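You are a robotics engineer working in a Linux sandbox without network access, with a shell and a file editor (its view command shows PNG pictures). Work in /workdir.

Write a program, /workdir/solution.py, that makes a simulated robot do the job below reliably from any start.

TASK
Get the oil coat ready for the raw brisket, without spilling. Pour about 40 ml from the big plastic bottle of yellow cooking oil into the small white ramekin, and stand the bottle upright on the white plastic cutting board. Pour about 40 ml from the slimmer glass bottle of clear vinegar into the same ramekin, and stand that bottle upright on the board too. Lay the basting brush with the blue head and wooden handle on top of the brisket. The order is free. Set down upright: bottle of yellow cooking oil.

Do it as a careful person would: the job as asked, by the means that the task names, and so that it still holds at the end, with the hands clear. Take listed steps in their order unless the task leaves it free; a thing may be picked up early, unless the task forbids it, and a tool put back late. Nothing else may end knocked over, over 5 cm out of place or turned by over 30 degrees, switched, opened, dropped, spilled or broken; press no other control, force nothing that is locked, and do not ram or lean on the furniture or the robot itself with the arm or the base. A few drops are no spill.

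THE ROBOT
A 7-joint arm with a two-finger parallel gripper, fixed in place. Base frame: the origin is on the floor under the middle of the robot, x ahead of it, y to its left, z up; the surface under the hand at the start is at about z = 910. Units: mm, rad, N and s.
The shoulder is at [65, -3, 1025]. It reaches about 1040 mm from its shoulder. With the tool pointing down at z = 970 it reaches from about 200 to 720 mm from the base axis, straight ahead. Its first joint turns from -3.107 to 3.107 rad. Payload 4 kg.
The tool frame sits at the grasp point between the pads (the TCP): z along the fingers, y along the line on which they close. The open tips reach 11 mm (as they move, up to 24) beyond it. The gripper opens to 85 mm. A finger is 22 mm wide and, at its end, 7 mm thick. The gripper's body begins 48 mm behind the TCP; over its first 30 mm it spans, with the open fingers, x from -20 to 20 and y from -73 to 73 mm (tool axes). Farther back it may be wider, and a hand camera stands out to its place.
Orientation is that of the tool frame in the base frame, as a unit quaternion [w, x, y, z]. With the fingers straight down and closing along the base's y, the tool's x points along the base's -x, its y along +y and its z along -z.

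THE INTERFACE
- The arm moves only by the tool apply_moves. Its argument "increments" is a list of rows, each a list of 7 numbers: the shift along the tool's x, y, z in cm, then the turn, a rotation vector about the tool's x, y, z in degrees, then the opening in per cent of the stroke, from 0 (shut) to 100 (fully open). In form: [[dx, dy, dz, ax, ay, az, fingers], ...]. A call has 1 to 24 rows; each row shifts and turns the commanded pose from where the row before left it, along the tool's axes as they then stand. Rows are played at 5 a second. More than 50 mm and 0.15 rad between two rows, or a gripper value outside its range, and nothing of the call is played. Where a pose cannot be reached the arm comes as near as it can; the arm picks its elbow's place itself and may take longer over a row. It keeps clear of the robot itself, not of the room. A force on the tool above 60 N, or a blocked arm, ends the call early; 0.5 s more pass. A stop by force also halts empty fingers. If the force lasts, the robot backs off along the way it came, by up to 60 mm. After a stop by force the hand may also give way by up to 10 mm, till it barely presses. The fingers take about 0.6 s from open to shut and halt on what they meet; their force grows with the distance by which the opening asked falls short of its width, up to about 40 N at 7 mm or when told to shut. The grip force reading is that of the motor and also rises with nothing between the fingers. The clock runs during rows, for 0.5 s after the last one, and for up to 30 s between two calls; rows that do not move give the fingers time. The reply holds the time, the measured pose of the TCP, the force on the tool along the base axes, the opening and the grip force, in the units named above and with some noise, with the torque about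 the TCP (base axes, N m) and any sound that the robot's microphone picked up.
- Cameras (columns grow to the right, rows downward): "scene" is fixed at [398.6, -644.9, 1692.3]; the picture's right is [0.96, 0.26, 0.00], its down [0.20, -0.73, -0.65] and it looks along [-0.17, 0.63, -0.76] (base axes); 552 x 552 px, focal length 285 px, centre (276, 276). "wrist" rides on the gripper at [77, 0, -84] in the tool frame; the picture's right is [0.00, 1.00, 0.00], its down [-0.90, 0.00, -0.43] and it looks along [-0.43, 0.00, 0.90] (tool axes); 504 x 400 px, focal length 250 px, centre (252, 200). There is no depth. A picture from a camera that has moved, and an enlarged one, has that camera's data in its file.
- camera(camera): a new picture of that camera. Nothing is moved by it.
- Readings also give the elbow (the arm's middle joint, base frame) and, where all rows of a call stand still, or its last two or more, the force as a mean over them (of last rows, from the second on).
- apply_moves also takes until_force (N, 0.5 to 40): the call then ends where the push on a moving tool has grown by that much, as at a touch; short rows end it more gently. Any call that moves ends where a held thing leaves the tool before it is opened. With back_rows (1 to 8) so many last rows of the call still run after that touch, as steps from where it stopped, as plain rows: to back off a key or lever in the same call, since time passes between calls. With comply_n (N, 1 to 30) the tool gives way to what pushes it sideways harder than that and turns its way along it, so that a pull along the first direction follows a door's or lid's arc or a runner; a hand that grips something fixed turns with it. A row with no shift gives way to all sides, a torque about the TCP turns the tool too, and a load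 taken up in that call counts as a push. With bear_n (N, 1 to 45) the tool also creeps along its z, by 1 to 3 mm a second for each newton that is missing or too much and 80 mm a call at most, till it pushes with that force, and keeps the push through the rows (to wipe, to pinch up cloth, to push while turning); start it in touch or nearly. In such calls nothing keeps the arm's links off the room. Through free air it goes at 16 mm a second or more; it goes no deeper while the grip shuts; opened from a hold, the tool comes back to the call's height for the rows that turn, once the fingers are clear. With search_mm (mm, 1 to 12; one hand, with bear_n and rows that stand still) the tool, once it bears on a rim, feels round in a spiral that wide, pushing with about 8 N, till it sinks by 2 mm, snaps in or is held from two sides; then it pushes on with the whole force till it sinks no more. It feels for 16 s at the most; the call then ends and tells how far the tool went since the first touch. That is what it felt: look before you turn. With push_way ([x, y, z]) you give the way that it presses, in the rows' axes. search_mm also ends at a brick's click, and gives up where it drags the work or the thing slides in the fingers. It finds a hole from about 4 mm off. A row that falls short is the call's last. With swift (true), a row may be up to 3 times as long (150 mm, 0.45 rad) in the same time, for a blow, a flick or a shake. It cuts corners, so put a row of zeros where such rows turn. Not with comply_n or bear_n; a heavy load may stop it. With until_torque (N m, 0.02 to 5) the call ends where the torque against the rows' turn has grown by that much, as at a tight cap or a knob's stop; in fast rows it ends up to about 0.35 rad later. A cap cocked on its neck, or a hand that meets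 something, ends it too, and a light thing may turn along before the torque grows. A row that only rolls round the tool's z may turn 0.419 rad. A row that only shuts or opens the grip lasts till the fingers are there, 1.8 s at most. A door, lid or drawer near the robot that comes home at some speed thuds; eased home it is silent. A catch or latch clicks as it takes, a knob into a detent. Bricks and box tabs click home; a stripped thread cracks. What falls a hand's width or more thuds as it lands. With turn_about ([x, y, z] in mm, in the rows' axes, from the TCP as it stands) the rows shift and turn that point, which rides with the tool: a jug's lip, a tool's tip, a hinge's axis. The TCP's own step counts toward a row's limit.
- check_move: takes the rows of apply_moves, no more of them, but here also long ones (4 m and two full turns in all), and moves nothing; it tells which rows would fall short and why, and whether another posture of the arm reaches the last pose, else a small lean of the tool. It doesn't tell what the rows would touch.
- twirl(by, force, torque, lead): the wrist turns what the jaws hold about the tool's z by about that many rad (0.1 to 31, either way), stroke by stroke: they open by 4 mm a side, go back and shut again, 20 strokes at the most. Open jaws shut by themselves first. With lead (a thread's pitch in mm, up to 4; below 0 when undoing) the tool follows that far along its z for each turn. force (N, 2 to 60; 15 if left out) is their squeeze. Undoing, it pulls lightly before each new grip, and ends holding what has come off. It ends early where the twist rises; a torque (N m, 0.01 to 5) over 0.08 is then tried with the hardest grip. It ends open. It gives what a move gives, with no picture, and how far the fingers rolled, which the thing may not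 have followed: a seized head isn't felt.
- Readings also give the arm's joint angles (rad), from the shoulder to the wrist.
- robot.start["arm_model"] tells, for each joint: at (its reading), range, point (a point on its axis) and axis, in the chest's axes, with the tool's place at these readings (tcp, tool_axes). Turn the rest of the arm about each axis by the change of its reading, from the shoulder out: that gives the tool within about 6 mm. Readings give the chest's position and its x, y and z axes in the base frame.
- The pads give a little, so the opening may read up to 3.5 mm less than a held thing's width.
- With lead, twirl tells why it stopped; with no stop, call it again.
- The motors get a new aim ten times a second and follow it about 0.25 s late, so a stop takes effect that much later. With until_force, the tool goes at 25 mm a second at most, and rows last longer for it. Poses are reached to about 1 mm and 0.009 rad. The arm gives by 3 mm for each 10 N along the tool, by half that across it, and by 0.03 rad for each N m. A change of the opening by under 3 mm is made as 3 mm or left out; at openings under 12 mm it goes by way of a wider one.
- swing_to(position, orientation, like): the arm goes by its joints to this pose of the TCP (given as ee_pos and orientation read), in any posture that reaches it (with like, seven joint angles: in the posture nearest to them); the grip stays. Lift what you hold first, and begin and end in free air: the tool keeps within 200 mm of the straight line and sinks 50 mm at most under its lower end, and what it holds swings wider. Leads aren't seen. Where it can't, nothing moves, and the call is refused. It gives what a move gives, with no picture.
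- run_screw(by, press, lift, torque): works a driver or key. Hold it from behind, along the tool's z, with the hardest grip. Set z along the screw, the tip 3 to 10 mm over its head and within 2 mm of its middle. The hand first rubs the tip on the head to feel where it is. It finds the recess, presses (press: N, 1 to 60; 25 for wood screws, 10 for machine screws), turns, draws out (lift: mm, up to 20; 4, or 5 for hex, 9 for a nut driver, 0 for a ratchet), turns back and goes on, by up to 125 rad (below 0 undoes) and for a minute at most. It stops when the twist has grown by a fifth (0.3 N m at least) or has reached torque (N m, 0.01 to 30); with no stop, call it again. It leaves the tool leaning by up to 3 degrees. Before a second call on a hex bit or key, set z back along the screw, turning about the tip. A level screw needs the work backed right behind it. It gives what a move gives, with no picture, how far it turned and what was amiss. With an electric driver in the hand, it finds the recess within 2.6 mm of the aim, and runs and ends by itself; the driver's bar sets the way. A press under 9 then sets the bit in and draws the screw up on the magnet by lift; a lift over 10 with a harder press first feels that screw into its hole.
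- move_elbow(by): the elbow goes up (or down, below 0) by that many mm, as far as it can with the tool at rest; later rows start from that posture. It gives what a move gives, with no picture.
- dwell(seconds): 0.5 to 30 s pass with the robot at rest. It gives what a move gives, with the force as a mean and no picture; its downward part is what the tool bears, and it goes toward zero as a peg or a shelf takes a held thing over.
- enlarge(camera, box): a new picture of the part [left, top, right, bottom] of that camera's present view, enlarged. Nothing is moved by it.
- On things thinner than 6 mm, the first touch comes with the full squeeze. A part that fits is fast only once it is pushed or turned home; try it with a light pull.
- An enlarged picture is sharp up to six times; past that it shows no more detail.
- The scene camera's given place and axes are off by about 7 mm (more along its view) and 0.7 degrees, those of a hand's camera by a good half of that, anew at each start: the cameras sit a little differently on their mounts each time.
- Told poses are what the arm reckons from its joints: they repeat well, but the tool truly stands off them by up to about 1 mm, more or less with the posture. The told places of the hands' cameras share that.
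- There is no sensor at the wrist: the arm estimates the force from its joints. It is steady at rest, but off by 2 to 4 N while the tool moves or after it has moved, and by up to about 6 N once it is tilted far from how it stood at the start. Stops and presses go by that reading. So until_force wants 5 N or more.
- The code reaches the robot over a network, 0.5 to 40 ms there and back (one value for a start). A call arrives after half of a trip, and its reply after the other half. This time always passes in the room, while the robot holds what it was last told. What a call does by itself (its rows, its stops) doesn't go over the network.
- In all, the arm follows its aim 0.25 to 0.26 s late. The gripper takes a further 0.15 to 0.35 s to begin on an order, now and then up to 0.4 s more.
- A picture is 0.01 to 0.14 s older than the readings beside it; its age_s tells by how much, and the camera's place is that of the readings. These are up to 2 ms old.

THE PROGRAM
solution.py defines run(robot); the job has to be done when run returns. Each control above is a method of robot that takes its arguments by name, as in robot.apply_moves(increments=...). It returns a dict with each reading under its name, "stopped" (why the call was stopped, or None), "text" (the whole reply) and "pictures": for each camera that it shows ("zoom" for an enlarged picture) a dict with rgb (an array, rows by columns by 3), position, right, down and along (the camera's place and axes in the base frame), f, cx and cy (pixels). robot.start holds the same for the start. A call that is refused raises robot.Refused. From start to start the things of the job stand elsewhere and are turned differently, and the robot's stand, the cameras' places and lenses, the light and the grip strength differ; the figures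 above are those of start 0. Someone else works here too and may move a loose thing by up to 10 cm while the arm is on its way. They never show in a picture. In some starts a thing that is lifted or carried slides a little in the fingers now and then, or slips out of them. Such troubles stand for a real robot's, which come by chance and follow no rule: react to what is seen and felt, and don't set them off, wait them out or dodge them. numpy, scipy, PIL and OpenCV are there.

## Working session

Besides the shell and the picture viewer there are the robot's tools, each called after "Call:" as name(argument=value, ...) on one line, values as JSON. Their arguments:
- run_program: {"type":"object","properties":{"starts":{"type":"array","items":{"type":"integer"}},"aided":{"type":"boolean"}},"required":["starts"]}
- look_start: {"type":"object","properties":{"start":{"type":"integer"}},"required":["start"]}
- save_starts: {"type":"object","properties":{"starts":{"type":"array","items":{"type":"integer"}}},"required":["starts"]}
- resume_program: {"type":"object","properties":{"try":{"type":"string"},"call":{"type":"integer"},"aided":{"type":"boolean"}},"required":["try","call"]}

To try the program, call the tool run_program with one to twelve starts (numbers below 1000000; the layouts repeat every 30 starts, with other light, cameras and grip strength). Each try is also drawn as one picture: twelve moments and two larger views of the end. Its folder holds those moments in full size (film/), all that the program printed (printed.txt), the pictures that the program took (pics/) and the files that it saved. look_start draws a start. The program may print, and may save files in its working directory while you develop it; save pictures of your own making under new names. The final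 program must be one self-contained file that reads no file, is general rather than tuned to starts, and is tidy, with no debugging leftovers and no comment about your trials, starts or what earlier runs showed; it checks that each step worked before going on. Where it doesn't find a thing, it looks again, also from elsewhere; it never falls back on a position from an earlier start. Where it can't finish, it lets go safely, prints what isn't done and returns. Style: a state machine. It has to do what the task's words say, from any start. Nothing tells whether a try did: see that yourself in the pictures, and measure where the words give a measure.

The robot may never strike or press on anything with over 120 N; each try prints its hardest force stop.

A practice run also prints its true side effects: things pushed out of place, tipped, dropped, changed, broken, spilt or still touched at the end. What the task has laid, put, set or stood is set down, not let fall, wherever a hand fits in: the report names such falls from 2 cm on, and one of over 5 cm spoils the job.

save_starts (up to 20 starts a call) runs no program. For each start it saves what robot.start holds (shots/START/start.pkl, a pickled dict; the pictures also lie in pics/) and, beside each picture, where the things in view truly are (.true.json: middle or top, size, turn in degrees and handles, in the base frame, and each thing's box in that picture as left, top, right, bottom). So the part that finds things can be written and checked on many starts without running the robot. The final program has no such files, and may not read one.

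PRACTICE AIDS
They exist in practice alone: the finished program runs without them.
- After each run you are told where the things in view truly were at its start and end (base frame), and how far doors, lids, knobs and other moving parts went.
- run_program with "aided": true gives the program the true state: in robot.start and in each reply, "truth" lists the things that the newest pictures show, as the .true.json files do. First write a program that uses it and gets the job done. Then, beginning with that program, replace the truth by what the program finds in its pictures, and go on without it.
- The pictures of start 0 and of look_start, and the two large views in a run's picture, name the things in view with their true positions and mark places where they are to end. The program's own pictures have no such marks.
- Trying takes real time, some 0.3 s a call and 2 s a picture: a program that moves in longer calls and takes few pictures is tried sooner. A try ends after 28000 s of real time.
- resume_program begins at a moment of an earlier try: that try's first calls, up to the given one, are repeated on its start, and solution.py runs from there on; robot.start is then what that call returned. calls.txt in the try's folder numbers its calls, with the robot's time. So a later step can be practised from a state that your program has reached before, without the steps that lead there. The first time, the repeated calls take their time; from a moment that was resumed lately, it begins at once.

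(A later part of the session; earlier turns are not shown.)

```bash
cd /workdir; ls; ls src dev; wc -l src/*; cat src/a_head.py src/b_plan.py
```

```text
__pycache__
dev
pics
runs
shots
solution.py
src
start0
dev:
H1.npy
H10.npy
H15.npy
H16.npy
H2.npy
H20.npy
H21.npy
H23.npy
H28.npy
H4.npy
H7.npy
ba.py
base.py
build.sh
cover.py
cover2.py
cover3.py
cover4.py
crop.py
dump.py
dump2.py
e1.py
e2.py
e3.py
ed.py
exp_hold.py
exp_slide.py
exp_survey.py
kin.py
last.sh
lay.py
lg.sh
list.py
log.py
m.png
mkwalls.py
mont.py
mounts.pkl
over.py
picat.py
plantest.py
pourmap.py
rect.py
ringset.pkl
sift_mount.py
surveys.pkl
surveys.py
t.py
t10.py
t11.py
t12.py
t13.py
t14.py
t15.py
t16.py
t2.py
t20.py
t21.py
t22.py
t23.py
t24.py
t25.py
t26.py
t27.py
t28.py
t29.py
t3.py
t30.py
t31.py
t32.py
t4.py
t5.py
t6.py
t7.py
t8.py
t9.py
truth.py
unroll.py
vis.py
walls_019_start25.pkl
walls_019_start3.pkl
walls_024_start25.pkl
walls_024_start3.pkl

src:
a_head.py
b_plan.py
c_arm.py
d_view.py
e_find.py
f_job.py
  127 src/a_head.py
  436 src/b_plan.py
  110 src/c_arm.py
  107 src/d_view.py
  395 src/e_find.py
  509 src/f_job.py
 1684 total
"""Pours oil and vinegar into the ramekin, stands both bottles on the board and lays the brush on the brisket.

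All lengths are mm in the base frame, and all angles are rad unless a name says otherwise.
"""
import time
from collections import Counter
from contextlib import contextmanager
from dataclasses import dataclass
from enum import Enum, auto
from itertools import product

import cv2
import numpy as np
from scipy import ndimage, optimize
from scipy.sparse import csgraph
from scipy.spatial.transform import Rotation

COUNTER = 910.0
UP = np.array([0.0, 0.0, 1.0])
STROKE = 85.0
BACK_OFF = 95.0             # of the TCP from a bottle before it closes in
TIP_REACH = 23.0            # of nearly shut fingers beyond the TCP

BOARD_SIZE, BOARD_THICKNESS = np.array([380.0, 260.0]), 11.0
RAMEKIN_RADIUS, RAMEKIN_HEIGHT = 44.5, 46.0
BRUSH_LENGTH = 206.0
RAMEKIN_FLOOR, RAMEKIN_BORE, ML_PER_MM = 7.3, 37.5, 4.3
DOSE_ML = 40.0


@dataclass(frozen=True)
class Bottle:
    """The shape of a bottle, and how it is held and tipped. Heights count from its foot, tilts are degrees."""
    name: str
    height: float
    tiers: tuple            # (radius, top) of the stacked cylinders that enclose it
    ring_height: float      # the coloured ring on its neck
    ring_size: tuple        # its radius and width
    neck_width: float
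    grip_height: float
    grip_width: float
    grip_short: float       # the TCP stops this far short of its axis
    come_down: float        # the open fingers pass this much above the grip
    hinges: tuple           # how far below the TCP it turns in the fingers: sideways, and to and fro
    sag: float              # how far it may hang back in the fingers when tipped
    ready_tilt: float       # safe anywhere
    dry_tilt: float         # from here on it may pour
    usual_tilt: float
    last_tilt: float
    tilt_steps: tuple       # till it runs, and while it runs
    pitches: tuple          # (downward pitch of the pouring hand, its cost)
    early_pitch: float      # the share of that pitch which the grip bears while the liquid lies at the foot

    def spheres(self):
        """Spheres (height, y, z, radius) that fill it."""
        radius = self.tiers[0][0]
        spheres = [(8, y, z, 8) for y, z, _ in circle((0, 0), radius - 8, 0, 10)]
        for height in np.arange(radius, self.height, 30.0):
            spheres.append((height, 0, 0, next(r for r, top in self.tiers if top - r / 2 > height or top == self.height)))
        return np.array(spheres, float)


OIL = Bottle(name="oil", height=286.0, tiers=((54, 205), (43, 235), (30, 260), (18, 286)), ring_height=274.0,
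             ring_size=(16.5, 4.5), neck_width=29.0, grip_height=210.0, grip_width=82.0, grip_short=3.0,
             come_down=36.0, hinges=(30.0, 11.0), sag=8.0, ready_tilt=65.0, dry_tilt=87.0, usual_tilt=97.0,
             last_tilt=116.0, tilt_steps=(0.65, 0.3), pitches=((7, 0.0), (18, 2.0), (30, 5.0)), early_pitch=0.0)
VINEGAR = Bottle(name="vinegar", height=233.0, tiers=((33, 155), (25, 180), (16, 233)), ring_height=217.0,
                 ring_size=(15.5, 7.0), neck_width=26.0, grip_height=128.0, grip_width=65.0, grip_short=-2.0,
                 come_down=0.0, hinges=(0.0, 0.0), sag=1.0, ready_tilt=52.0, dry_tilt=74.0, usual_tilt=84.0,
                 last_tilt=102.0, tilt_steps=(0.5, 0.25), pitches=((25, 0.0), (35, 1.2), (15, 1.5), (45, 4.0)),
                 early_pitch=0.4)


class Trouble(Exception):
    """A step did not work out."""


# ---------------------------------------------------------------- geometry

def unit(v):
    return np.asarray(v, float) / np.linalg.norm(v)


def wrap(angle, period=2 * np.pi):
    return (angle + period / 2) % period - period / 2


def heading(azimuth):
    return np.stack([np.cos(azimuth), np.sin(azimuth), np.zeros_like(azimuth, dtype=float)], -1)


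def turn(axis, angle):
    """Rotation matrices about one coordinate axis (0, 1 or 2)."""
    angle = np.asarray(angle, float)
    i, j = (axis + 1) % 3, (axis + 2) % 3
    out = np.zeros(angle.shape + (3, 3))
    out[..., axis, axis] = 1
    out[..., i, i] = out[..., j, j] = np.cos(angle)
    out[..., j, i], out[..., i, j] = np.sin(angle), -np.sin(angle)
    return out


def hand_axes(azimuth, pitch=0.0, roll=0.0):
    """The tool pointing along an azimuth with its camera on top, pitched down, then rolled about the fingers."""
    level = np.array([[0.0, 0.0, 1.0], [0.0, -1.0, 0.0], [1.0, 0.0, 0.0]])
    return turn(2, azimuth) @ turn(1, pitch) @ level @ turn(2, roll)


def circle(centre, radius, z, count=48):
    return np.array([centre[0], centre[1], z]) + radius * heading(np.arange(count) * 2 * np.pi / count)


def segment_distance(points, a, b):
    along = b - a
    share = np.clip(((points - a) * along).sum(-1) / (along * along).sum(-1), 0, 1)
    return np.linalg.norm(points - a - share[..., None] * along, axis=-1)


def meeting_point(sights, z):
    """The point nearest to lines of sight (origin, direction), with a slight pull toward a height."""
    pulls = [(z * UP, 0.15 * np.outer(UP, UP))] + [(origin, np.eye(3) - np.outer(way, way)) for origin, way in sights]
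    return np.linalg.solve(sum(pull for _, pull in pulls), sum(pull @ origin for origin, pull in pulls))


def on_board(board, places, margin=0.0):
    local = (places - board[:2]) @ turn(2, board[2])[:2, :2]
    return np.all(np.abs(local) < BOARD_SIZE / 2 - margin, axis=-1)
# ---------------------------------------------------------------- the robot's shape and the room

class Kinematics:
    """The arm as shoulder, elbow and wrist; its inverse keeps the elbow up."""

    def __init__(self, start):
        model = start["arm_model"]
        points = np.array(model["point"] + [model["tcp"]]) + start["chest position"]
        self.shoulder = np.array([points[0, 0], points[0, 1], points[1, 2]])
        self.upper, self.fore, self.hand = np.linalg.norm(points[[3, 5, 7]] - points[[1, 3, 5]], axis=1)
        self.low, self.high = np.array(model["range"]).T

    def forward(self, q):
        """TCP, tool axes and elbow for rows of joint angles."""
        upper = turn(2, q[:, 0]) @ turn(1, q[:, 1])
        fore = upper @ turn(2, -q[:, 2]) @ turn(1, q[:, 3])
        axes = fore @ turn(2, -q[:, 4]) @ turn(1, q[:, 5]) @ turn(2, np.pi - q[:, 6])
        elbow = self.shoulder + self.upper * upper[:, :, 2]
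        return elbow + self.fore * fore[:, :, 2] + self.hand * axes[:, :, 2], axes, elbow

    def inverse(self, tcp, axes, bend):
        """Joint angles for poses, with the wrist bent down (1) or up (-1). Out of reach gives a straight elbow."""
        reach = tcp - self.hand * axes[:, :, 2] - self.shoulder
        span = np.linalg.norm(reach, axis=1)
        q = np.zeros((len(reach), 7))
        q[:, 0] = np.arctan2(reach[:, 1], reach[:, 0])
        q[:, 3] = np.arccos(np.clip((span ** 2 - self.upper ** 2 - self.fore ** 2) / (2 * self.upper * self.fore), -1, 1))
        q[:, 1] = np.arccos(reach[:, 2] / span) - np.arctan2(self.fore * np.sin(q[:, 3]),
                                                             self.upper + self.fore * np.cos(q[:, 3]))
        rest = (turn(2, q[:, 0]) @ turn(1, q[:, 1] + q[:, 3])).transpose(0, 2, 1) @ axes @ turn(2, np.pi)
        q[:, 5] = bend * np.arccos(np.clip(rest[:, 2, 2], -1, 1))
        q[:, 4] = -np.arctan2(bend * rest[:, 1, 2], bend * rest[:, 0, 2])
        q[:, 6] = -np.arctan2(bend * rest[:, 2, 1], -bend * rest[:, 2, 0])
        return q

    def slack(self, q):
        """How far the nearest joint is from its end, or the elbow from being stretched."""
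        return np.minimum(np.minimum(q - self.low, self.high - q).min(1), q[:, 3] - 0.25)


def hand_spheres(gap):
    """Spheres (x, y, z, radius; tool frame) round the wrist, the gripper and its cameras."""
    half = gap / 2
    spheres = [(0, 0, z, 46) for z in (-310, -265, -220, -175, -130)] + [(0, 0, -88, 40), (77, 0, -92, 27)]
    for side in (-1, 1):
        spheres += [(58, side * 25, -160, 28), (0, side * (36 + half / 5), -72, 28),
                    (0, side * (20 + half * 0.8), -38, 19), (0, side * (half + 6), -12, 14),
                    (0, side * (half + 3), 12 - half / 4, 12)]
    return np.array(spheres, float)


def raised(state, height):
    return state + [0, 0, height, 0, 0, 0]


def advanced(state, distance):
    return state + [*(distance * heading(state[3])), 0, 0, 0]


class SideHold:
    """A bottle held from the side by a level hand. It may slide and turn in the fingers; its ring shows how."""
    OPEN_GAP = STROKE

    def __init__(self, bottle):
        self.pitch, self.bend = 0.0, -1
        self.bottle, self.width, self.come_down = bottle, bottle.grip_width, bottle.come_down
        self.ring = np.array([bottle.ring_height - bottle.grip_height, 0.0, bottle.grip_short])     # in the tool frame
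        self.bias = np.zeros(3)     # how far off the camera saw the ring while the bottle still stood

    def axis(self, ring=None):
        """Up the bottle, in the tool frame."""
        x, y, z = self.ring if ring is None else ring
        return unit([1.0, y / (x + self.bottle.hinges[0]), (z - self.bottle.grip_short) / (x + self.bottle.hinges[1])])

    def upright(self, ring=None):
        """The hand's pitch and roll at which the bottle stands straight."""
        x, y, z = self.axis(ring)
        return -np.arcsin(z), -np.arctan2(y, x)

    def frame(self, ring=None):
        """The bottle's axes in the tool frame, x up the bottle."""
        return hand_axes(0.0, *self.upright(ring)).T @ hand_axes(0.0)

    def point(self, height):
        return self.ring + (height - self.bottle.ring_height) * self.axis()

    def spheres(self):
        """Spheres round the hand and the bottle, wherever it may yet sag."""
        spheres = self.bottle.spheres()
        spheres[:, :3] = self.point(0) + spheres[:, :3] @ self.frame().T
        sag = np.outer(np.minimum(spheres[:, 0], 0), [0, max(0.02, np.radians(self.bottle.sag) - abs(self.axis()[1])), 0, 0])
        return np.vstack([hand_spheres(self.width), spheres + sag, spheres - sag])

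    def approach(self, foot, azimuth):
        """Hand states: a look from above, the stand-off, halfway, round the bottle, and down to the grip."""
        bottle = self.bottle
        grip = advanced(np.array([*(foot + bottle.grip_height * UP), azimuth, 0.0, 0.0]), -bottle.grip_short)
        over = raised(grip, self.come_down)
        look = raised(advanced(grip, -BACK_OFF), bottle.height + 40 - bottle.grip_height)
        return np.array([look, advanced(over, -BACK_OFF), advanced(over, -BACK_OFF / 2), over, grip])


class NeckHold:
    """A bottle that hangs by its ring from a hand that slants down. It can be moved so, but not poured from."""
    OPEN_GAP = 70.0
    RING = np.array([-4.0, 0.0, 13.0])      # in the tool frame
    SLANTS = (45, 1), (58, 1), (25, -1)     # pitch in degrees, and the wrist's bend

    def __init__(self, bottle, pitch_deg, bend):
        self.pitch, self.bend = np.radians(pitch_deg), bend
        self.bottle, self.width, self.come_down = bottle, bottle.neck_width, 0.0

    def point(self, height):
        return self.RING + (height - self.bottle.ring_height) * hand_axes(0.0, self.pitch)[2]

    def spheres(self):
        spheres = self.bottle.spheres()
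        spheres[:, :3] = self.point(0) + spheres[:, 2::-1] @ hand_axes(0.0, self.pitch)
        return np.vstack([hand_spheres(self.OPEN_GAP), spheres])

    def approach(self, foot, azimuth):
        """Hand states: a first look, a closer one, and round the neck."""
        grip = np.array([*(foot - hand_axes(azimuth, self.pitch) @ self.point(0)), azimuth, self.pitch, 0.0])
        return np.array([raised(advanced(grip, -110.0), 30.0), raised(advanced(grip, -50.0), 10.0), grip])


class Room:
    """What the arm has to keep clear of: the counter, a height map of the clutter, and the job's things."""
    CELL = 10.0
    CORNER = np.array([-400.0, -900.0, COUNTER])
    SHAPE = (150, 200, 52)
    MAST = np.array([[-58.0, 168.0, 700.0], [-50.0, 168.0, 1800.0]])
    HEAD = np.array([[-20.0, 168.0, 1520.0], [-20.0, 168.0, 1700.0]])

    def __init__(self, kinematics):
        self.kin = kinematics
        self.things = {}
        self.set_clutter(np.zeros(self.SHAPE[:2]))

    def set_clutter(self, heights):
        self.heights = heights
        solid = np.arange(self.SHAPE[2]) * self.CELL < np.maximum(heights + self.CELL / 2, 1)[:, :, None]
        self.field = ndimage.distance_transform_edt(~solid).astype(np.float32) * self.CELL

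    def set_thing(self, name, foot, tiers):
        self.things[name] = [(foot[0], foot[1], radius, foot[2] + top) for radius, top in tiers]

    @contextmanager
    def supposing(self, name, foot, tiers):
        """For a while, a thing stands elsewhere, or with no foot is gone."""
        things = self.things
        self.things = {key: value for key, value in things.items() if key != name}
        if foot is not None:
            self.set_thing(name, foot, tiers)
        yield
        self.things = things

    def distance(self, points, without=()):
        index = np.moveaxis((points - self.CORNER) / self.CELL, -1, 0)
        out = ndimage.map_coordinates(self.field, index, order=1, mode="nearest")
        for name, tiers in self.things.items():
            if name not in without:
                off = np.hypot(points[..., 0] - tiers[0][0], points[..., 1] - tiers[0][1])
                for _, _, radius, top in tiers:
                    out = np.minimum(out, np.hypot(np.maximum(off - radius, 0), np.maximum(points[..., 2] - top, 0)))
        return out

    def clearance(self, q, spheres, without=()):
        """The least gap round the arm and the given tool spheres in each posture; negative at a joint's end."""
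        kin = self.kin
        tcp, axes, elbow = kin.forward(q)
        wrist = tcp - kin.hand * axes[:, :, 2]
        share = np.linspace(0.15, 1, 6)[None, :, None]
        links = np.concatenate([kin.shoulder + share * (elbow - kin.shoulder)[:, None],
                                elbow[:, None] + share * (wrist - elbow)[:, None]], 1)
        tool = tcp[:, None] + spheres[:, :3] @ axes.transpose(0, 2, 1)
        points = np.concatenate([links, tool], 1)
        radii = np.concatenate([np.full(links.shape[1], 48.0), spheres[:, 3]])
        gap = np.minimum(self.distance(points, without), segment_distance(points, *self.MAST) - 32)
        gap = (np.minimum(gap, segment_distance(points, *self.HEAD) - 95) - radii).min(1)
        own = np.minimum(segment_distance(tool, kin.shoulder - 300 * UP, kin.shoulder),
                         segment_distance(tool, kin.shoulder, elbow[:, None]))
        gap = np.minimum(gap, (own - 52 - spheres[:, 3]).min(1))
        return np.minimum(gap, 400 * (kin.slack(q) - 0.05))


# ---------------------------------------------------------------- planning

def between(a, b, scale, step=15.0):
    """States on the straight line from a to b, about a step apart."""
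    count = max(2, int(np.linalg.norm((b - a) * scale) / step) + 2)
    return a + np.linspace(0, 1, count)[:, None] * (b - a)


def find_route(start, goal, vias, clearance, scale, margin):
    """The shortest chain of straight legs over the vias that keeps the margin, or as much of it as its ends allow."""
    ends = clearance(np.array([start, goal]))
    nodes = np.vstack([start, goal, vias[clearance(vias) > margin + 5]])
    cost = np.linalg.norm((nodes[:, None] - nodes[None]) * scale, axis=2) + 40.0
    checked = set()
    for _ in range(400):
        _, before = csgraph.dijkstra(cost, indices=0, return_predecessors=True)
        if before[1] < 0:
            return None
        chain = [1]
        while chain[-1] != 0:
            chain.append(before[chain[-1]])
        for leg in zip(chain, chain[1:]):
            if leg in checked:
                continue
            states = between(nodes[leg[0]], nodes[leg[1]], scale)
            near = [end - 2 + 0.1 * np.maximum(np.linalg.norm((states - node) * scale, axis=1) - 30, 0)
                    for end, node in zip(ends, nodes)]
            if np.any(clearance(states) < np.minimum(margin, np.minimum(*near))):
                cost[leg] = cost[leg[::-1]] = np.inf
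                break
            checked.add(leg)
        else:
            return nodes[chain[::-1]]
    return None


def varied(costs, places, apart, count):
    """Indices of up to so many of the cheapest options, no two of them at about the same place."""
    costs, places = np.array(costs, float), np.reshape(places, (len(costs), -1))
    for _ in range(count):
        if np.any(costs < np.inf):
            index = costs.argmin()
            yield index
            costs[np.linalg.norm(places - places[index], axis=1) < apart] = np.inf


def poses_of(states):
    """TCPs and tool axes for rows of hand states (x, y, z, azimuth, pitch, roll)."""
    return states[:, :3], hand_axes(*states[:, 3:].T)


@dataclass
class Pour:
    """A way of tipping a bottle over the ramekin by rolling the hand."""
    THROW = 10.0            # how far the stream lands beyond the lip
    hold: SideHold
    target: np.ndarray      # the ramekin's middle
    azimuth: float
    pitch: float
    side: int
    height: float           # of the TCP over the counter

    def angles(self, tilts_deg):
        roll = np.arccos(np.cos(np.radians(np.atleast_1d(tilts_deg))) / np.cos(self.pitch))
        return np.column_stack(np.broadcast_arrays(self.azimuth, self.pitch, self.side * roll))

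    def states(self, tilts_deg):
        """Hand states for the bottle's tilts. The TCP stays put, except where the foot has to clear the counter."""
        hold, bottle = self.hold, self.hold.bottle
        axes = hand_axes(*self.angles(bottle.usual_tilt)[0])
        forward = heading(np.arctan2(axes[1, 0], axes[0, 0]))
        tcp = self.target - axes @ hold.point(bottle.height) - self.THROW * forward
        tilt = np.radians(np.atleast_1d(tilts_deg) - bottle.sag)
        hang = -hold.point(0)[0] * np.cos(tilt) + bottle.tiers[0][0] * np.sin(tilt)
        z = COUNTER + np.maximum(self.height, hang + self.height - 75)
        return np.column_stack([np.full(len(z), tcp[0]), np.full(len(z), tcp[1]), z, self.angles(tilts_deg)])

    def entry(self):
        """The state from which the hand sees the ramekin before it comes down to it."""
        return raised(self.states(self.hold.bottle.ready_tilt)[0], 25.0)


class Planner:
    """Chooses grips, pours and standing places, and the routes between them."""
    JOINT_SCALE = np.array([600.0, 600.0, 400.0, 500.0, 250.0, 300.0, 100.0])
    STATE_SCALE = np.array([1.0, 1.0, 1.0, 250.0, 300.0, 250.0])
    AZIMUTHS = np.radians(np.arange(-150.0, 200.0, 5.0))
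    EASY = 4.0              # the cost up to which a grip or a pour has ample room
    LIFT = 30.0
    RISE = 60.0
    HOVER = 130.0

    def __init__(self, kinematics, room):
        self.kin, self.room = kinematics, room
        self.random = np.random.default_rng(0)

    def joints(self, states, hold):
        return self.kin.inverse(*poses_of(np.atleast_2d(states)), hold.bend)

    def clearance(self, states, hold, spheres):
        """Clearance of hand states at a bottle, which also shun the wrist's singular, straight posture."""
        q = self.joints(states.reshape(-1, 6), hold)
        gap = np.minimum(self.room.clearance(q, spheres, [hold.bottle.name]), 400 * (np.abs(q[:, 5]) - 0.1))
        return gap.reshape(states.shape[:-1])

    def swing_route(self, start, goal, spheres, without=()):
        """Postures to swing through."""
        for margin, count in ((35.0, 0), (35.0, 150), (20.0, 250), (10.0, 400)):
            blend = self.random.uniform(0, 1, (count, 1)).round() * 0.8 + self.random.uniform(0, 0.2, (count, 1))
            vias = start + blend * (goal - start) + self.random.normal(0, 0.3, (count, 7)) * [1, 1, 0.2, 1, 1, 1.5, 0.5]
            vias[:, [1, 3]] -= self.random.uniform(0, 0.45, (count, 2))
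            route = find_route(start, goal, np.vstack([vias, goal]), lambda q: self.room.clearance(q, spheres, without),
                               self.JOINT_SCALE, margin)
            if route is not None:
                return route
        return None

    def carry_route(self, start, goal, hold):
        """Hand states that bring a bottle from start to goal, tipped no further than at either end."""
        spheres = hold.spheres()
        for margin, count in ((25.0, 0), (25.0, 300), (20.0, 600), (12.0, 900)):
            vias = start + self.random.uniform(0, 1, (count, 1)) * (goal - start)
            vias[:, 4:] = start[4:] + self.random.uniform(-0.3, 1.3, (count, 1)).clip(0, 1) * (goal - start)[4:]
            vias[:, :4] += self.random.normal(0, 1, (count, 4)) * [90, 90, 0, 0.45] * self.random.uniform(0, 1.4, (count, 1))
            vias[:, 2] += self.random.uniform(0, 1, count) ** 2 * count / 2.5
            route = find_route(start, goal, np.vstack([vias, goal]), lambda states: self.clearance(states, hold, spheres),
                               self.STATE_SCALE, margin)
            if route is not None:
                return route
        return None

    def grip_clearance(self, hold, foot):
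        """For each azimuth, the room for the open hand to come to a standing bottle and lift it."""
        states = np.array([hold.approach(foot, azimuth) for azimuth in self.AZIMUTHS])
        states = np.concatenate([states, (states[:, :1] + states[:, 1:2]) / 2, raised(states[:, -1:], self.RISE)], 1)
        return self.clearance(states, hold, hand_spheres(hold.OPEN_GAP)).min(1)

    def pour_clearance(self, pours):
        hold, bottle = pours[0].hold, pours[0].hold.bottle
        tilts = np.linspace(bottle.ready_tilt, bottle.usual_tilt + 10, 6)
        states = np.array([np.vstack([pour.entry(), pour.states(tilts)]) for pour in pours])
        return self.clearance(states, hold, hold.spheres()).min(1)

    def pours(self, hold, target):
        """(cost, pour) for the ways of pouring that have room."""
        found = []
        for pitch_deg, pitch_cost in hold.bottle.pitches:
            pours = [Pour(hold, target, azimuth, np.radians(pitch_deg), side, height)
                     for azimuth, side, height in product(self.AZIMUTHS, (-1, 1), (100.0, 112.0, 124.0))]
            found += [(30 / (gap - 2) + (pour.height - 100) / 20 + pitch_cost, pour)
                      for pour, gap in zip(pours, self.pour_clearance(pours)) if gap > 6]
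        return found

    def travel(self, hold, states, others):
        """Costs for going from each of some hand states to each of others."""
        return 0.6 * np.abs(self.joints(states, hold)[:, None] - self.joints(others, hold))[..., [0, 4]].sum(-1)

    def pour_route(self, start, hold, pours):
        """The best of the (cost, pour) options that can be reached from a hand state, and the route to it."""
        if pours:
            entries = np.array([pour.entry() for _, pour in pours])
            for index in varied(self.travel(hold, start, entries)[0] + [cost for cost, _ in pours], entries[:, 3:], 0.4, 5):
                route = self.carry_route(start, entries[index], hold)
                if route is not None:
                    return pours[index][1], route
        return None, None

    def grip(self, hold, foot, faces, most_cost, onward):
        """The azimuth to take a bottle from, or None: with room round the hand, square to flat faces, and a way on.

        onward is the ramekin's foot for a side hold, and the spots to stand the bottle on for a neck hold.
        """
        gaps = self.grip_clearance(hold, foot)
        lifted = np.array([raised(hold.approach(foot, azimuth)[-1], self.LIFT) for azimuth in self.AZIMUTHS])
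        costs = np.where(gaps > max(7, 48 / most_cost), 48 / np.maximum(gaps, 1), np.inf)
        if faces is not None:
            askew = np.abs(wrap(self.AZIMUTHS - faces, np.pi / 2))
            costs += np.where(askew < 0.2, (askew / 0.12) ** 2, np.inf)
        if isinstance(hold, NeckHold):
            costs += 0.3 * np.abs(self.joints(lifted, hold)[:, 4])
        else:
            onward = [(cost, pour) for cost, pour in self.pours(hold, onward) if cost < most_cost]
            if not onward:
                return None
            entries = np.array([pour.entry() for _, pour in onward])
            costs += (self.travel(hold, lifted, entries) + [cost for cost, _ in onward]).min(1)
        route = self.stand_route if isinstance(hold, NeckHold) else self.pour_route
        for index in varied(costs, self.AZIMUTHS, 0.3, 4):
            if route(lifted[index], hold, onward)[1] is not None:
                return self.AZIMUTHS[index]
        return None

    def stand_route(self, start, hold, spots):
        """The best of the (cost, foot) spots at which a level hand has room round the bottle, and the route to over it."""
        costs, goals = [], []
        square = np.abs(wrap(self.AZIMUTHS[:, None] - self.AZIMUTHS, np.pi / 2)) < 0.01
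        for cost, foot in spots:
            gaps = self.grip_clearance(SideHold(hold.bottle), foot)
            if isinstance(hold, NeckHold):
                gaps = (square * gaps).max(1)
            states = np.array([hold.approach(foot, azimuth)[-1] for azimuth in self.AZIMUTHS])
            states[:, 2] = foot[2] + self.LIFT - hand_axes(0.0, hold.pitch)[2] @ hold.point(0)
            fits = np.min([gaps, self.grip_clearance(hold, foot), self.clearance(states, hold, hold.spheres())], 0) > 12
            costs.extend(np.where(fits, cost + 60 / np.maximum(gaps, 1) + self.travel(hold, start, states)[0], np.inf))
            goals.extend(states)
        for index in varied(costs, goals * self.STATE_SCALE, 120.0, 6):
            route = self.carry_route(start, goals[index], hold)
            if route is not None:
                return spots[index // len(self.AZIMUTHS)][1], route
        return None, None

    def top_joints(self, tcp, axes):
        """Postures, with the wrist bent down, on the way from hovering over a pose to the pose itself."""
        tcps = tcp - np.linspace(self.HOVER, 0, 5)[:, None] * axes[:, 2]
        return self.kin.inverse(tcps, np.array([axes] * 5), 1)

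    def top_cost(self, tcp, axes):
        """A cost for coming down to a pose with the finger tips near a surface."""
        spheres = hand_spheres(STROKE / 2)
        joints = self.top_joints(tcp, axes)
        gap = self.room.clearance(joints, spheres[spheres[:, 2] < -50]).min()
        return 40 / gap if gap > 8 and np.ptp(joints, axis=0).max() < 1 else np.inf

    def brush_grip(self, brush, support, board):
        """The TCP and tool axes that take the brush by its handle, leaning no more than the reach demands."""
        options = []
        for along, flip, pitch_deg, lean_deg in product((-20, -5, -40, -60), (0, np.pi), (90, 75, 105, 60, 120, 48),
                                                        (0, -8, 8, -15, 15)):
            pitch, lean = np.radians([pitch_deg, lean_deg])
            axes = turn(2, brush[2] + flip) @ turn(0, lean) @ hand_axes(0.0, pitch)
            tips = np.array([*brush[:2], support]) + along * heading(brush[2])
            dip = 11 * abs(axes[2, 0]) + 16 * abs(axes[2, 1])
            tcp = tips + dip * UP - TIP_REACH * axes[:, 2]
            corners = tips + np.array(list(product((-16, 16), (-28, 28), (0,)))) @ turn(2, brush[2]).T
            astride = np.any(on_board(board, corners[:, :2]) != on_board(board, tips[:2]))
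            cost = abs(along + 20) / 40 + ((pitch_deg - 90) / 25) ** 2 + abs(lean_deg) / 5 + 5 * astride
            options.append((cost + self.top_cost(tcp, axes), tcp, axes))
        cost, tcp, axes = min(options, key=lambda option: option[0])
        return (tcp, axes) if cost < np.inf else None

    def brush_lay(self, grip, brush, support, brisket, top, joints):
        """The TCP and tool axes that put the brush in the same grip on the middle of the brisket, best along it."""
        options = []
        for flip, askew in product((0, np.pi), np.radians([0, -15, 15, -30, 30, -50, 50, 90])):
            spin = turn(2, brisket[2] + flip + askew - brush[2])
            tcp, axes = [*brisket[:2], top] + spin @ (grip[0] - [*brush[:2], support]), spin @ grip[1]
            winding = 0.2 * np.abs(self.top_joints(tcp, axes)[0] - joints).max()
            options.append((3 * askew ** 2 + winding + self.top_cost(tcp, axes), tcp, axes))
        cost, tcp, axes = min(options, key=lambda option: option[0])
        return (tcp, axes) if cost < np.inf else None
```

```bash
cd /workdir; cat src/c_arm.py src/d_view.py
```

```text
# ---------------------------------------------------------------- moving

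class Lost(Trouble):
    """The held thing has left the fingers."""


class Slid(Trouble):
    """The held bottle sits badly in the fingers."""


class Arm:
    """Sends moves to the robot, keeps the commanded pose, and raises Trouble where a move does not arrive."""

    def __init__(self, robot, kinematics):
        self.robot, self.kin = robot, kinematics
        self.opening = 100.0
        self.note(robot.start)
        self.aim = self.tcp, self.axes

    def note(self, reply):
        self.time, self.gap = reply["t"], reply["finger_gap"]
        self.tcp, self.joints = np.array(reply["ee_pos"], float), np.array(reply["joint angles"], float)
        self.axes = Rotation.from_quat(np.roll(reply["orientation"], -1)).as_matrix()
        self.force = np.array(reply.get("mean force", reply["force"]), float)
        return reply

    def state(self):
        """The commanded pose as a hand state, its azimuth unwound as the first joint is."""
        tcp, axes = self.aim
        azimuth = self.joints[0] + wrap(np.arctan2(axes[1, 2], axes[0, 2]) - self.joints[0])
        return np.array([*tcp, azimuth, -np.arcsin(axes[2, 2]), np.arctan2(-axes[2, 1], axes[2, 0])])

    def play(self, poses, **options):
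        """One row to each pose. Tells whether a touch that was asked for has ended the move."""
        rows, (tcp, axes) = [], self.aim
        for next_tcp, next_axes in poses:
            spin = Rotation.from_matrix(axes.T @ next_axes).as_rotvec(degrees=True)
            rows.append([*map(float, axes.T @ (next_tcp - tcp) / 10), *map(float, spin), self.opening])
            tcp, axes = next_tcp, next_axes
        reply = self.note(self.robot.apply_moves(increments=rows, **options))
        short = any("out of reach" in key for key in reply)
        self.aim = (self.tcp, self.axes) if reply["stopped"] or short else (tcp, axes)
        self.check(reply["stopped"], touch_wanted="until_force" in options)
        if short:
            raise Trouble("a pose was out of reach")
        return bool(reply["stopped"])

    @staticmethod
    def check(stopped, touch_wanted=False):
        if stopped and "left the tool" in stopped:
            raise Lost("the held thing left the fingers")
        if stopped and not touch_wanted:
            raise Trouble(f"a move was stopped: {stopped}")

    def glide(self, states, step=25.0, **options):
        """Along a chain of hand states, easing in and out."""
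        length = np.r_[0, np.cumsum(np.linalg.norm(np.diff(states, axis=0) * Planner.STATE_SCALE, axis=1) + 1e-6)]
        calls = int(length[-1] / (20 * step)) + 1
        count = int(length[-1] / calls / step) + (3 if length[-1] > step else 1)
        speed = np.minimum(1, np.minimum(np.arange(count) + 1, count - np.arange(count)) / 2.5)
        for call in range(calls):
            at = length[-1] * (call + np.cumsum(speed) / speed.sum()) / calls
            path = np.column_stack([np.interp(at, length, column) for column in states.T])
            if self.play(zip(*poses_of(path)), **options):
                return True
        return False

    def line(self, tcp, axes, step=20.0, **options):
        """Straight to a pose."""
        start, start_axes = self.aim
        spin = Rotation.from_matrix(start_axes.T @ axes).as_rotvec()
        count = int(max(np.linalg.norm(tcp - start) / step, np.linalg.norm(spin) / 0.1)) + 1
        poses = [(start + share * (tcp - start), start_axes @ Rotation.from_rotvec(share * spin).as_matrix())
                 for share in np.arange(1, count + 1) / count]
        return any(self.play(poses[first:first + 24], **options) for first in range(0, count, 24))

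    def shift(self, by, step=20.0, **options):
        return self.line(self.aim[0] + by, self.aim[1], step, **options)

    def touch(self, expected, beyond, force, step=1.6):
        """Slowly to a place and beyond it; tells whether a touch came. An early one counts only if it comes again."""
        axes, before = self.aim[1], np.full(3, np.inf)
        while self.line(expected + beyond, axes, step, until_force=force):
            left = np.linalg.norm(expected + beyond - self.tcp) - np.linalg.norm(beyond)
            if left < 4 or np.linalg.norm(self.tcp - before) < 2:
                return True
            before = self.tcp
        return False

    def swing(self, joints):
        """To a posture, by the joints; in halves where the robot will not go there at once."""
        tcp, axes, _ = self.kin.forward(joints[None])
        orientation = np.roll(Rotation.from_matrix(axes[0]).as_quat(), 1)
        try:
            reply = self.robot.swing_to(position=tcp[0].tolist(), orientation=orientation.tolist(), like=joints.tolist())
        except self.robot.Refused:
            if np.abs(joints - self.joints).max() < 0.4:
                raise Trouble("a swing was refused") from None
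            self.swing((self.joints + joints) / 2)
            return self.swing(joints)
        self.note(reply)
        self.aim = (self.tcp, self.axes) if reply["stopped"] else (tcp[0], axes[0])
        self.check(reply["stopped"])

    def fingers(self, opening):
        self.opening = float(opening)
        self.play([self.aim] * 3)

    def rest(self, seconds):
        self.note(self.robot.dwell(seconds=seconds))
# ---------------------------------------------------------------- pictures

class View:
    """A picture with its camera. The mount is a correction (shift, rotation vector) in the camera's own axes."""

    def __init__(self, picture, mount=np.zeros(6), balance=np.ones(3)):
        self.picture = picture
        self.rgb = (np.asarray(picture["rgb"]) * balance).astype(np.float32)
        self.size = np.array(self.rgb.shape[1::-1])
        self.f, self.centre = picture["f"], np.array([picture["cx"], picture["cy"]])
        self.valid = np.ones(self.rgb.shape[:2], np.float32)
        self.set_mount(mount)

    def set_mount(self, mount):
        told = np.array([self.picture[key] for key in ("right", "down", "along")], float)
        self.position = self.picture["position"] + mount[:3] @ told
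        self.axes = Rotation.from_rotvec(mount[3:]).as_matrix() @ told

    def depth(self, points):
        return (points - self.position) @ self.axes[2]

    def project(self, points):
        local = (points - self.position) @ self.axes.T
        return self.centre + self.f * local[..., :2] / np.maximum(local[..., 2:], 1e-3)

    def rays(self, pixels):
        flat = (pixels - self.centre) / self.f
        return flat @ self.axes[:2] + self.axes[2]

    def on_plane(self, pixels, z):
        rays = self.rays(pixels)
        return self.position + rays * ((z - self.position[2]) / rays[..., 2:])

    def homography(self, z):
        """Maps (x, y, 1) on a level plane to array indices (column, row, 1) in the picture."""
        lens = np.array([[self.f, 0, self.centre[0] - 0.5], [0, self.f, self.centre[1] - 0.5], [0, 0, 1]])
        return lens @ self.axes @ np.column_stack([np.eye(3)[:, :2], z * UP - self.position])

    def sample(self, image, pixels):
        """An image's values at a grid of pixels; NaN outside the picture and on the fingers."""
        at = np.clip(pixels - 0.5, -9999, 9999).astype(np.float32)
        values = cv2.remap(image, at, None, cv2.INTER_LINEAR, borderMode=cv2.BORDER_REPLICATE)
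        values[cv2.remap(self.valid, at, None, cv2.INTER_LINEAR) < 0.99] = np.nan
        return values


def outline_edges(view, image, points, reach):
    """Where the image drops across the outline of a convex shape: (model points as blends, normals, found pixels)."""
    pixels, front = view.project(points), np.flatnonzero(view.depth(points) > 12)
    hull = front[cv2.convexHull(pixels[front].astype(np.float32), returnPoints=False)[:, 0]]
    ends = np.column_stack([hull, np.roll(hull, -1)])
    sides = pixels[ends[:, 1]] - pixels[ends[:, 0]]
    lengths = np.linalg.norm(sides, axis=1) + 1e-9
    run = np.cumsum(lengths)
    at = np.linspace(0, run[-1], int(min(run[-1], 6000)), endpoint=False)
    side = np.searchsorted(run, at)
    share = 1 - (run[side] - at) / lengths[side]
    places = pixels[ends[side, 0]] + share[:, None] * sides[side]
    inside = np.flatnonzero(np.all((places > 0) & (places < view.size), axis=1))
    chosen = np.r_[0, inside[::len(inside) // 160 + 1]]
    at, side, share = at[chosen], side[chosen], share[chosen]
    blend = np.zeros((len(at), len(points)))
    blend[np.arange(len(at)), ends[side, 0]], blend[np.arange(len(at)), ends[side, 1]] = 1 - share, share
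    normals = sides[side, ::-1] * [1, -1] / lengths[side, None]
    scale = view.f / view.depth(blend @ points)
    offsets = np.maximum(reach * scale, 2.5)[:, None] * np.linspace(-1, 1, 41)
    grid = (blend @ pixels)[:, None] + offsets[..., None] * normals[:, None]
    drop = -ndimage.gaussian_filter1d(view.sample(image, grid), 1.5, axis=1, order=1, mode="nearest")
    seen = np.isfinite(drop[:, 20])
    drop = np.nan_to_num(drop)
    best = drop.argmax(1)
    height = drop.max(1) * 4 * np.maximum(1, 1 / (offsets[:, 1] - offsets[:, 0]) / 1.5)
    peak = np.maximum(drop - 0.6 * drop.max(1, keepdims=True), 0) * (np.abs(np.arange(41) - best[:, None]) <= 5) + 1e-12
    found = (grid * peak[..., None]).sum(1) / peak.sum(1)[:, None]
    return blend[seen], (normals / scale[:, None])[seen], found[seen], height[seen]


def fit_outlines(model, guess, spread, reaches, contrast):
    """Adjusts a model till the outlines of its convex shapes lie on the images' edges.

    model(params) gives a list of (view, image, the shape's points). Returns the parameters, and the share
    of the visible outlines along which an edge agrees.
    """
    params, agree = np.array(guess, float), 0.0
    for reach in reaches:
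        edges, visible = {}, 0
        for index, (view, image, points) in enumerate(model(params)):
            if view.depth(points.mean(0)) > 30:
                *parts, height = outline_edges(view, image, points, reach)
                visible += len(height)
                if np.any(height > contrast):
                    edges[index] = [part[height > contrast] for part in parts]
        if sum(len(blend) for blend, _, _ in edges.values()) < 20:
            return params, 0.0

        def misses(trial):
            sights = model(trial)
            return np.concatenate([((blend @ sights[index][0].project(sights[index][2]) - found) * normals).sum(1)
                                   for index, (blend, normals, found) in edges.items()])

        def cost(trial):
            miss = misses(trial) / (0.1 * reach + 0.2)
            return np.r_[np.sign(miss) * np.sqrt(np.log1p(miss ** 2)), (trial - guess) / spread]

        params = optimize.least_squares(cost, params, x_scale=spread, max_nfev=15).x
        agree = (np.abs(misses(params)) < 0.5 * reach).sum() / visible
    return params, agree
```

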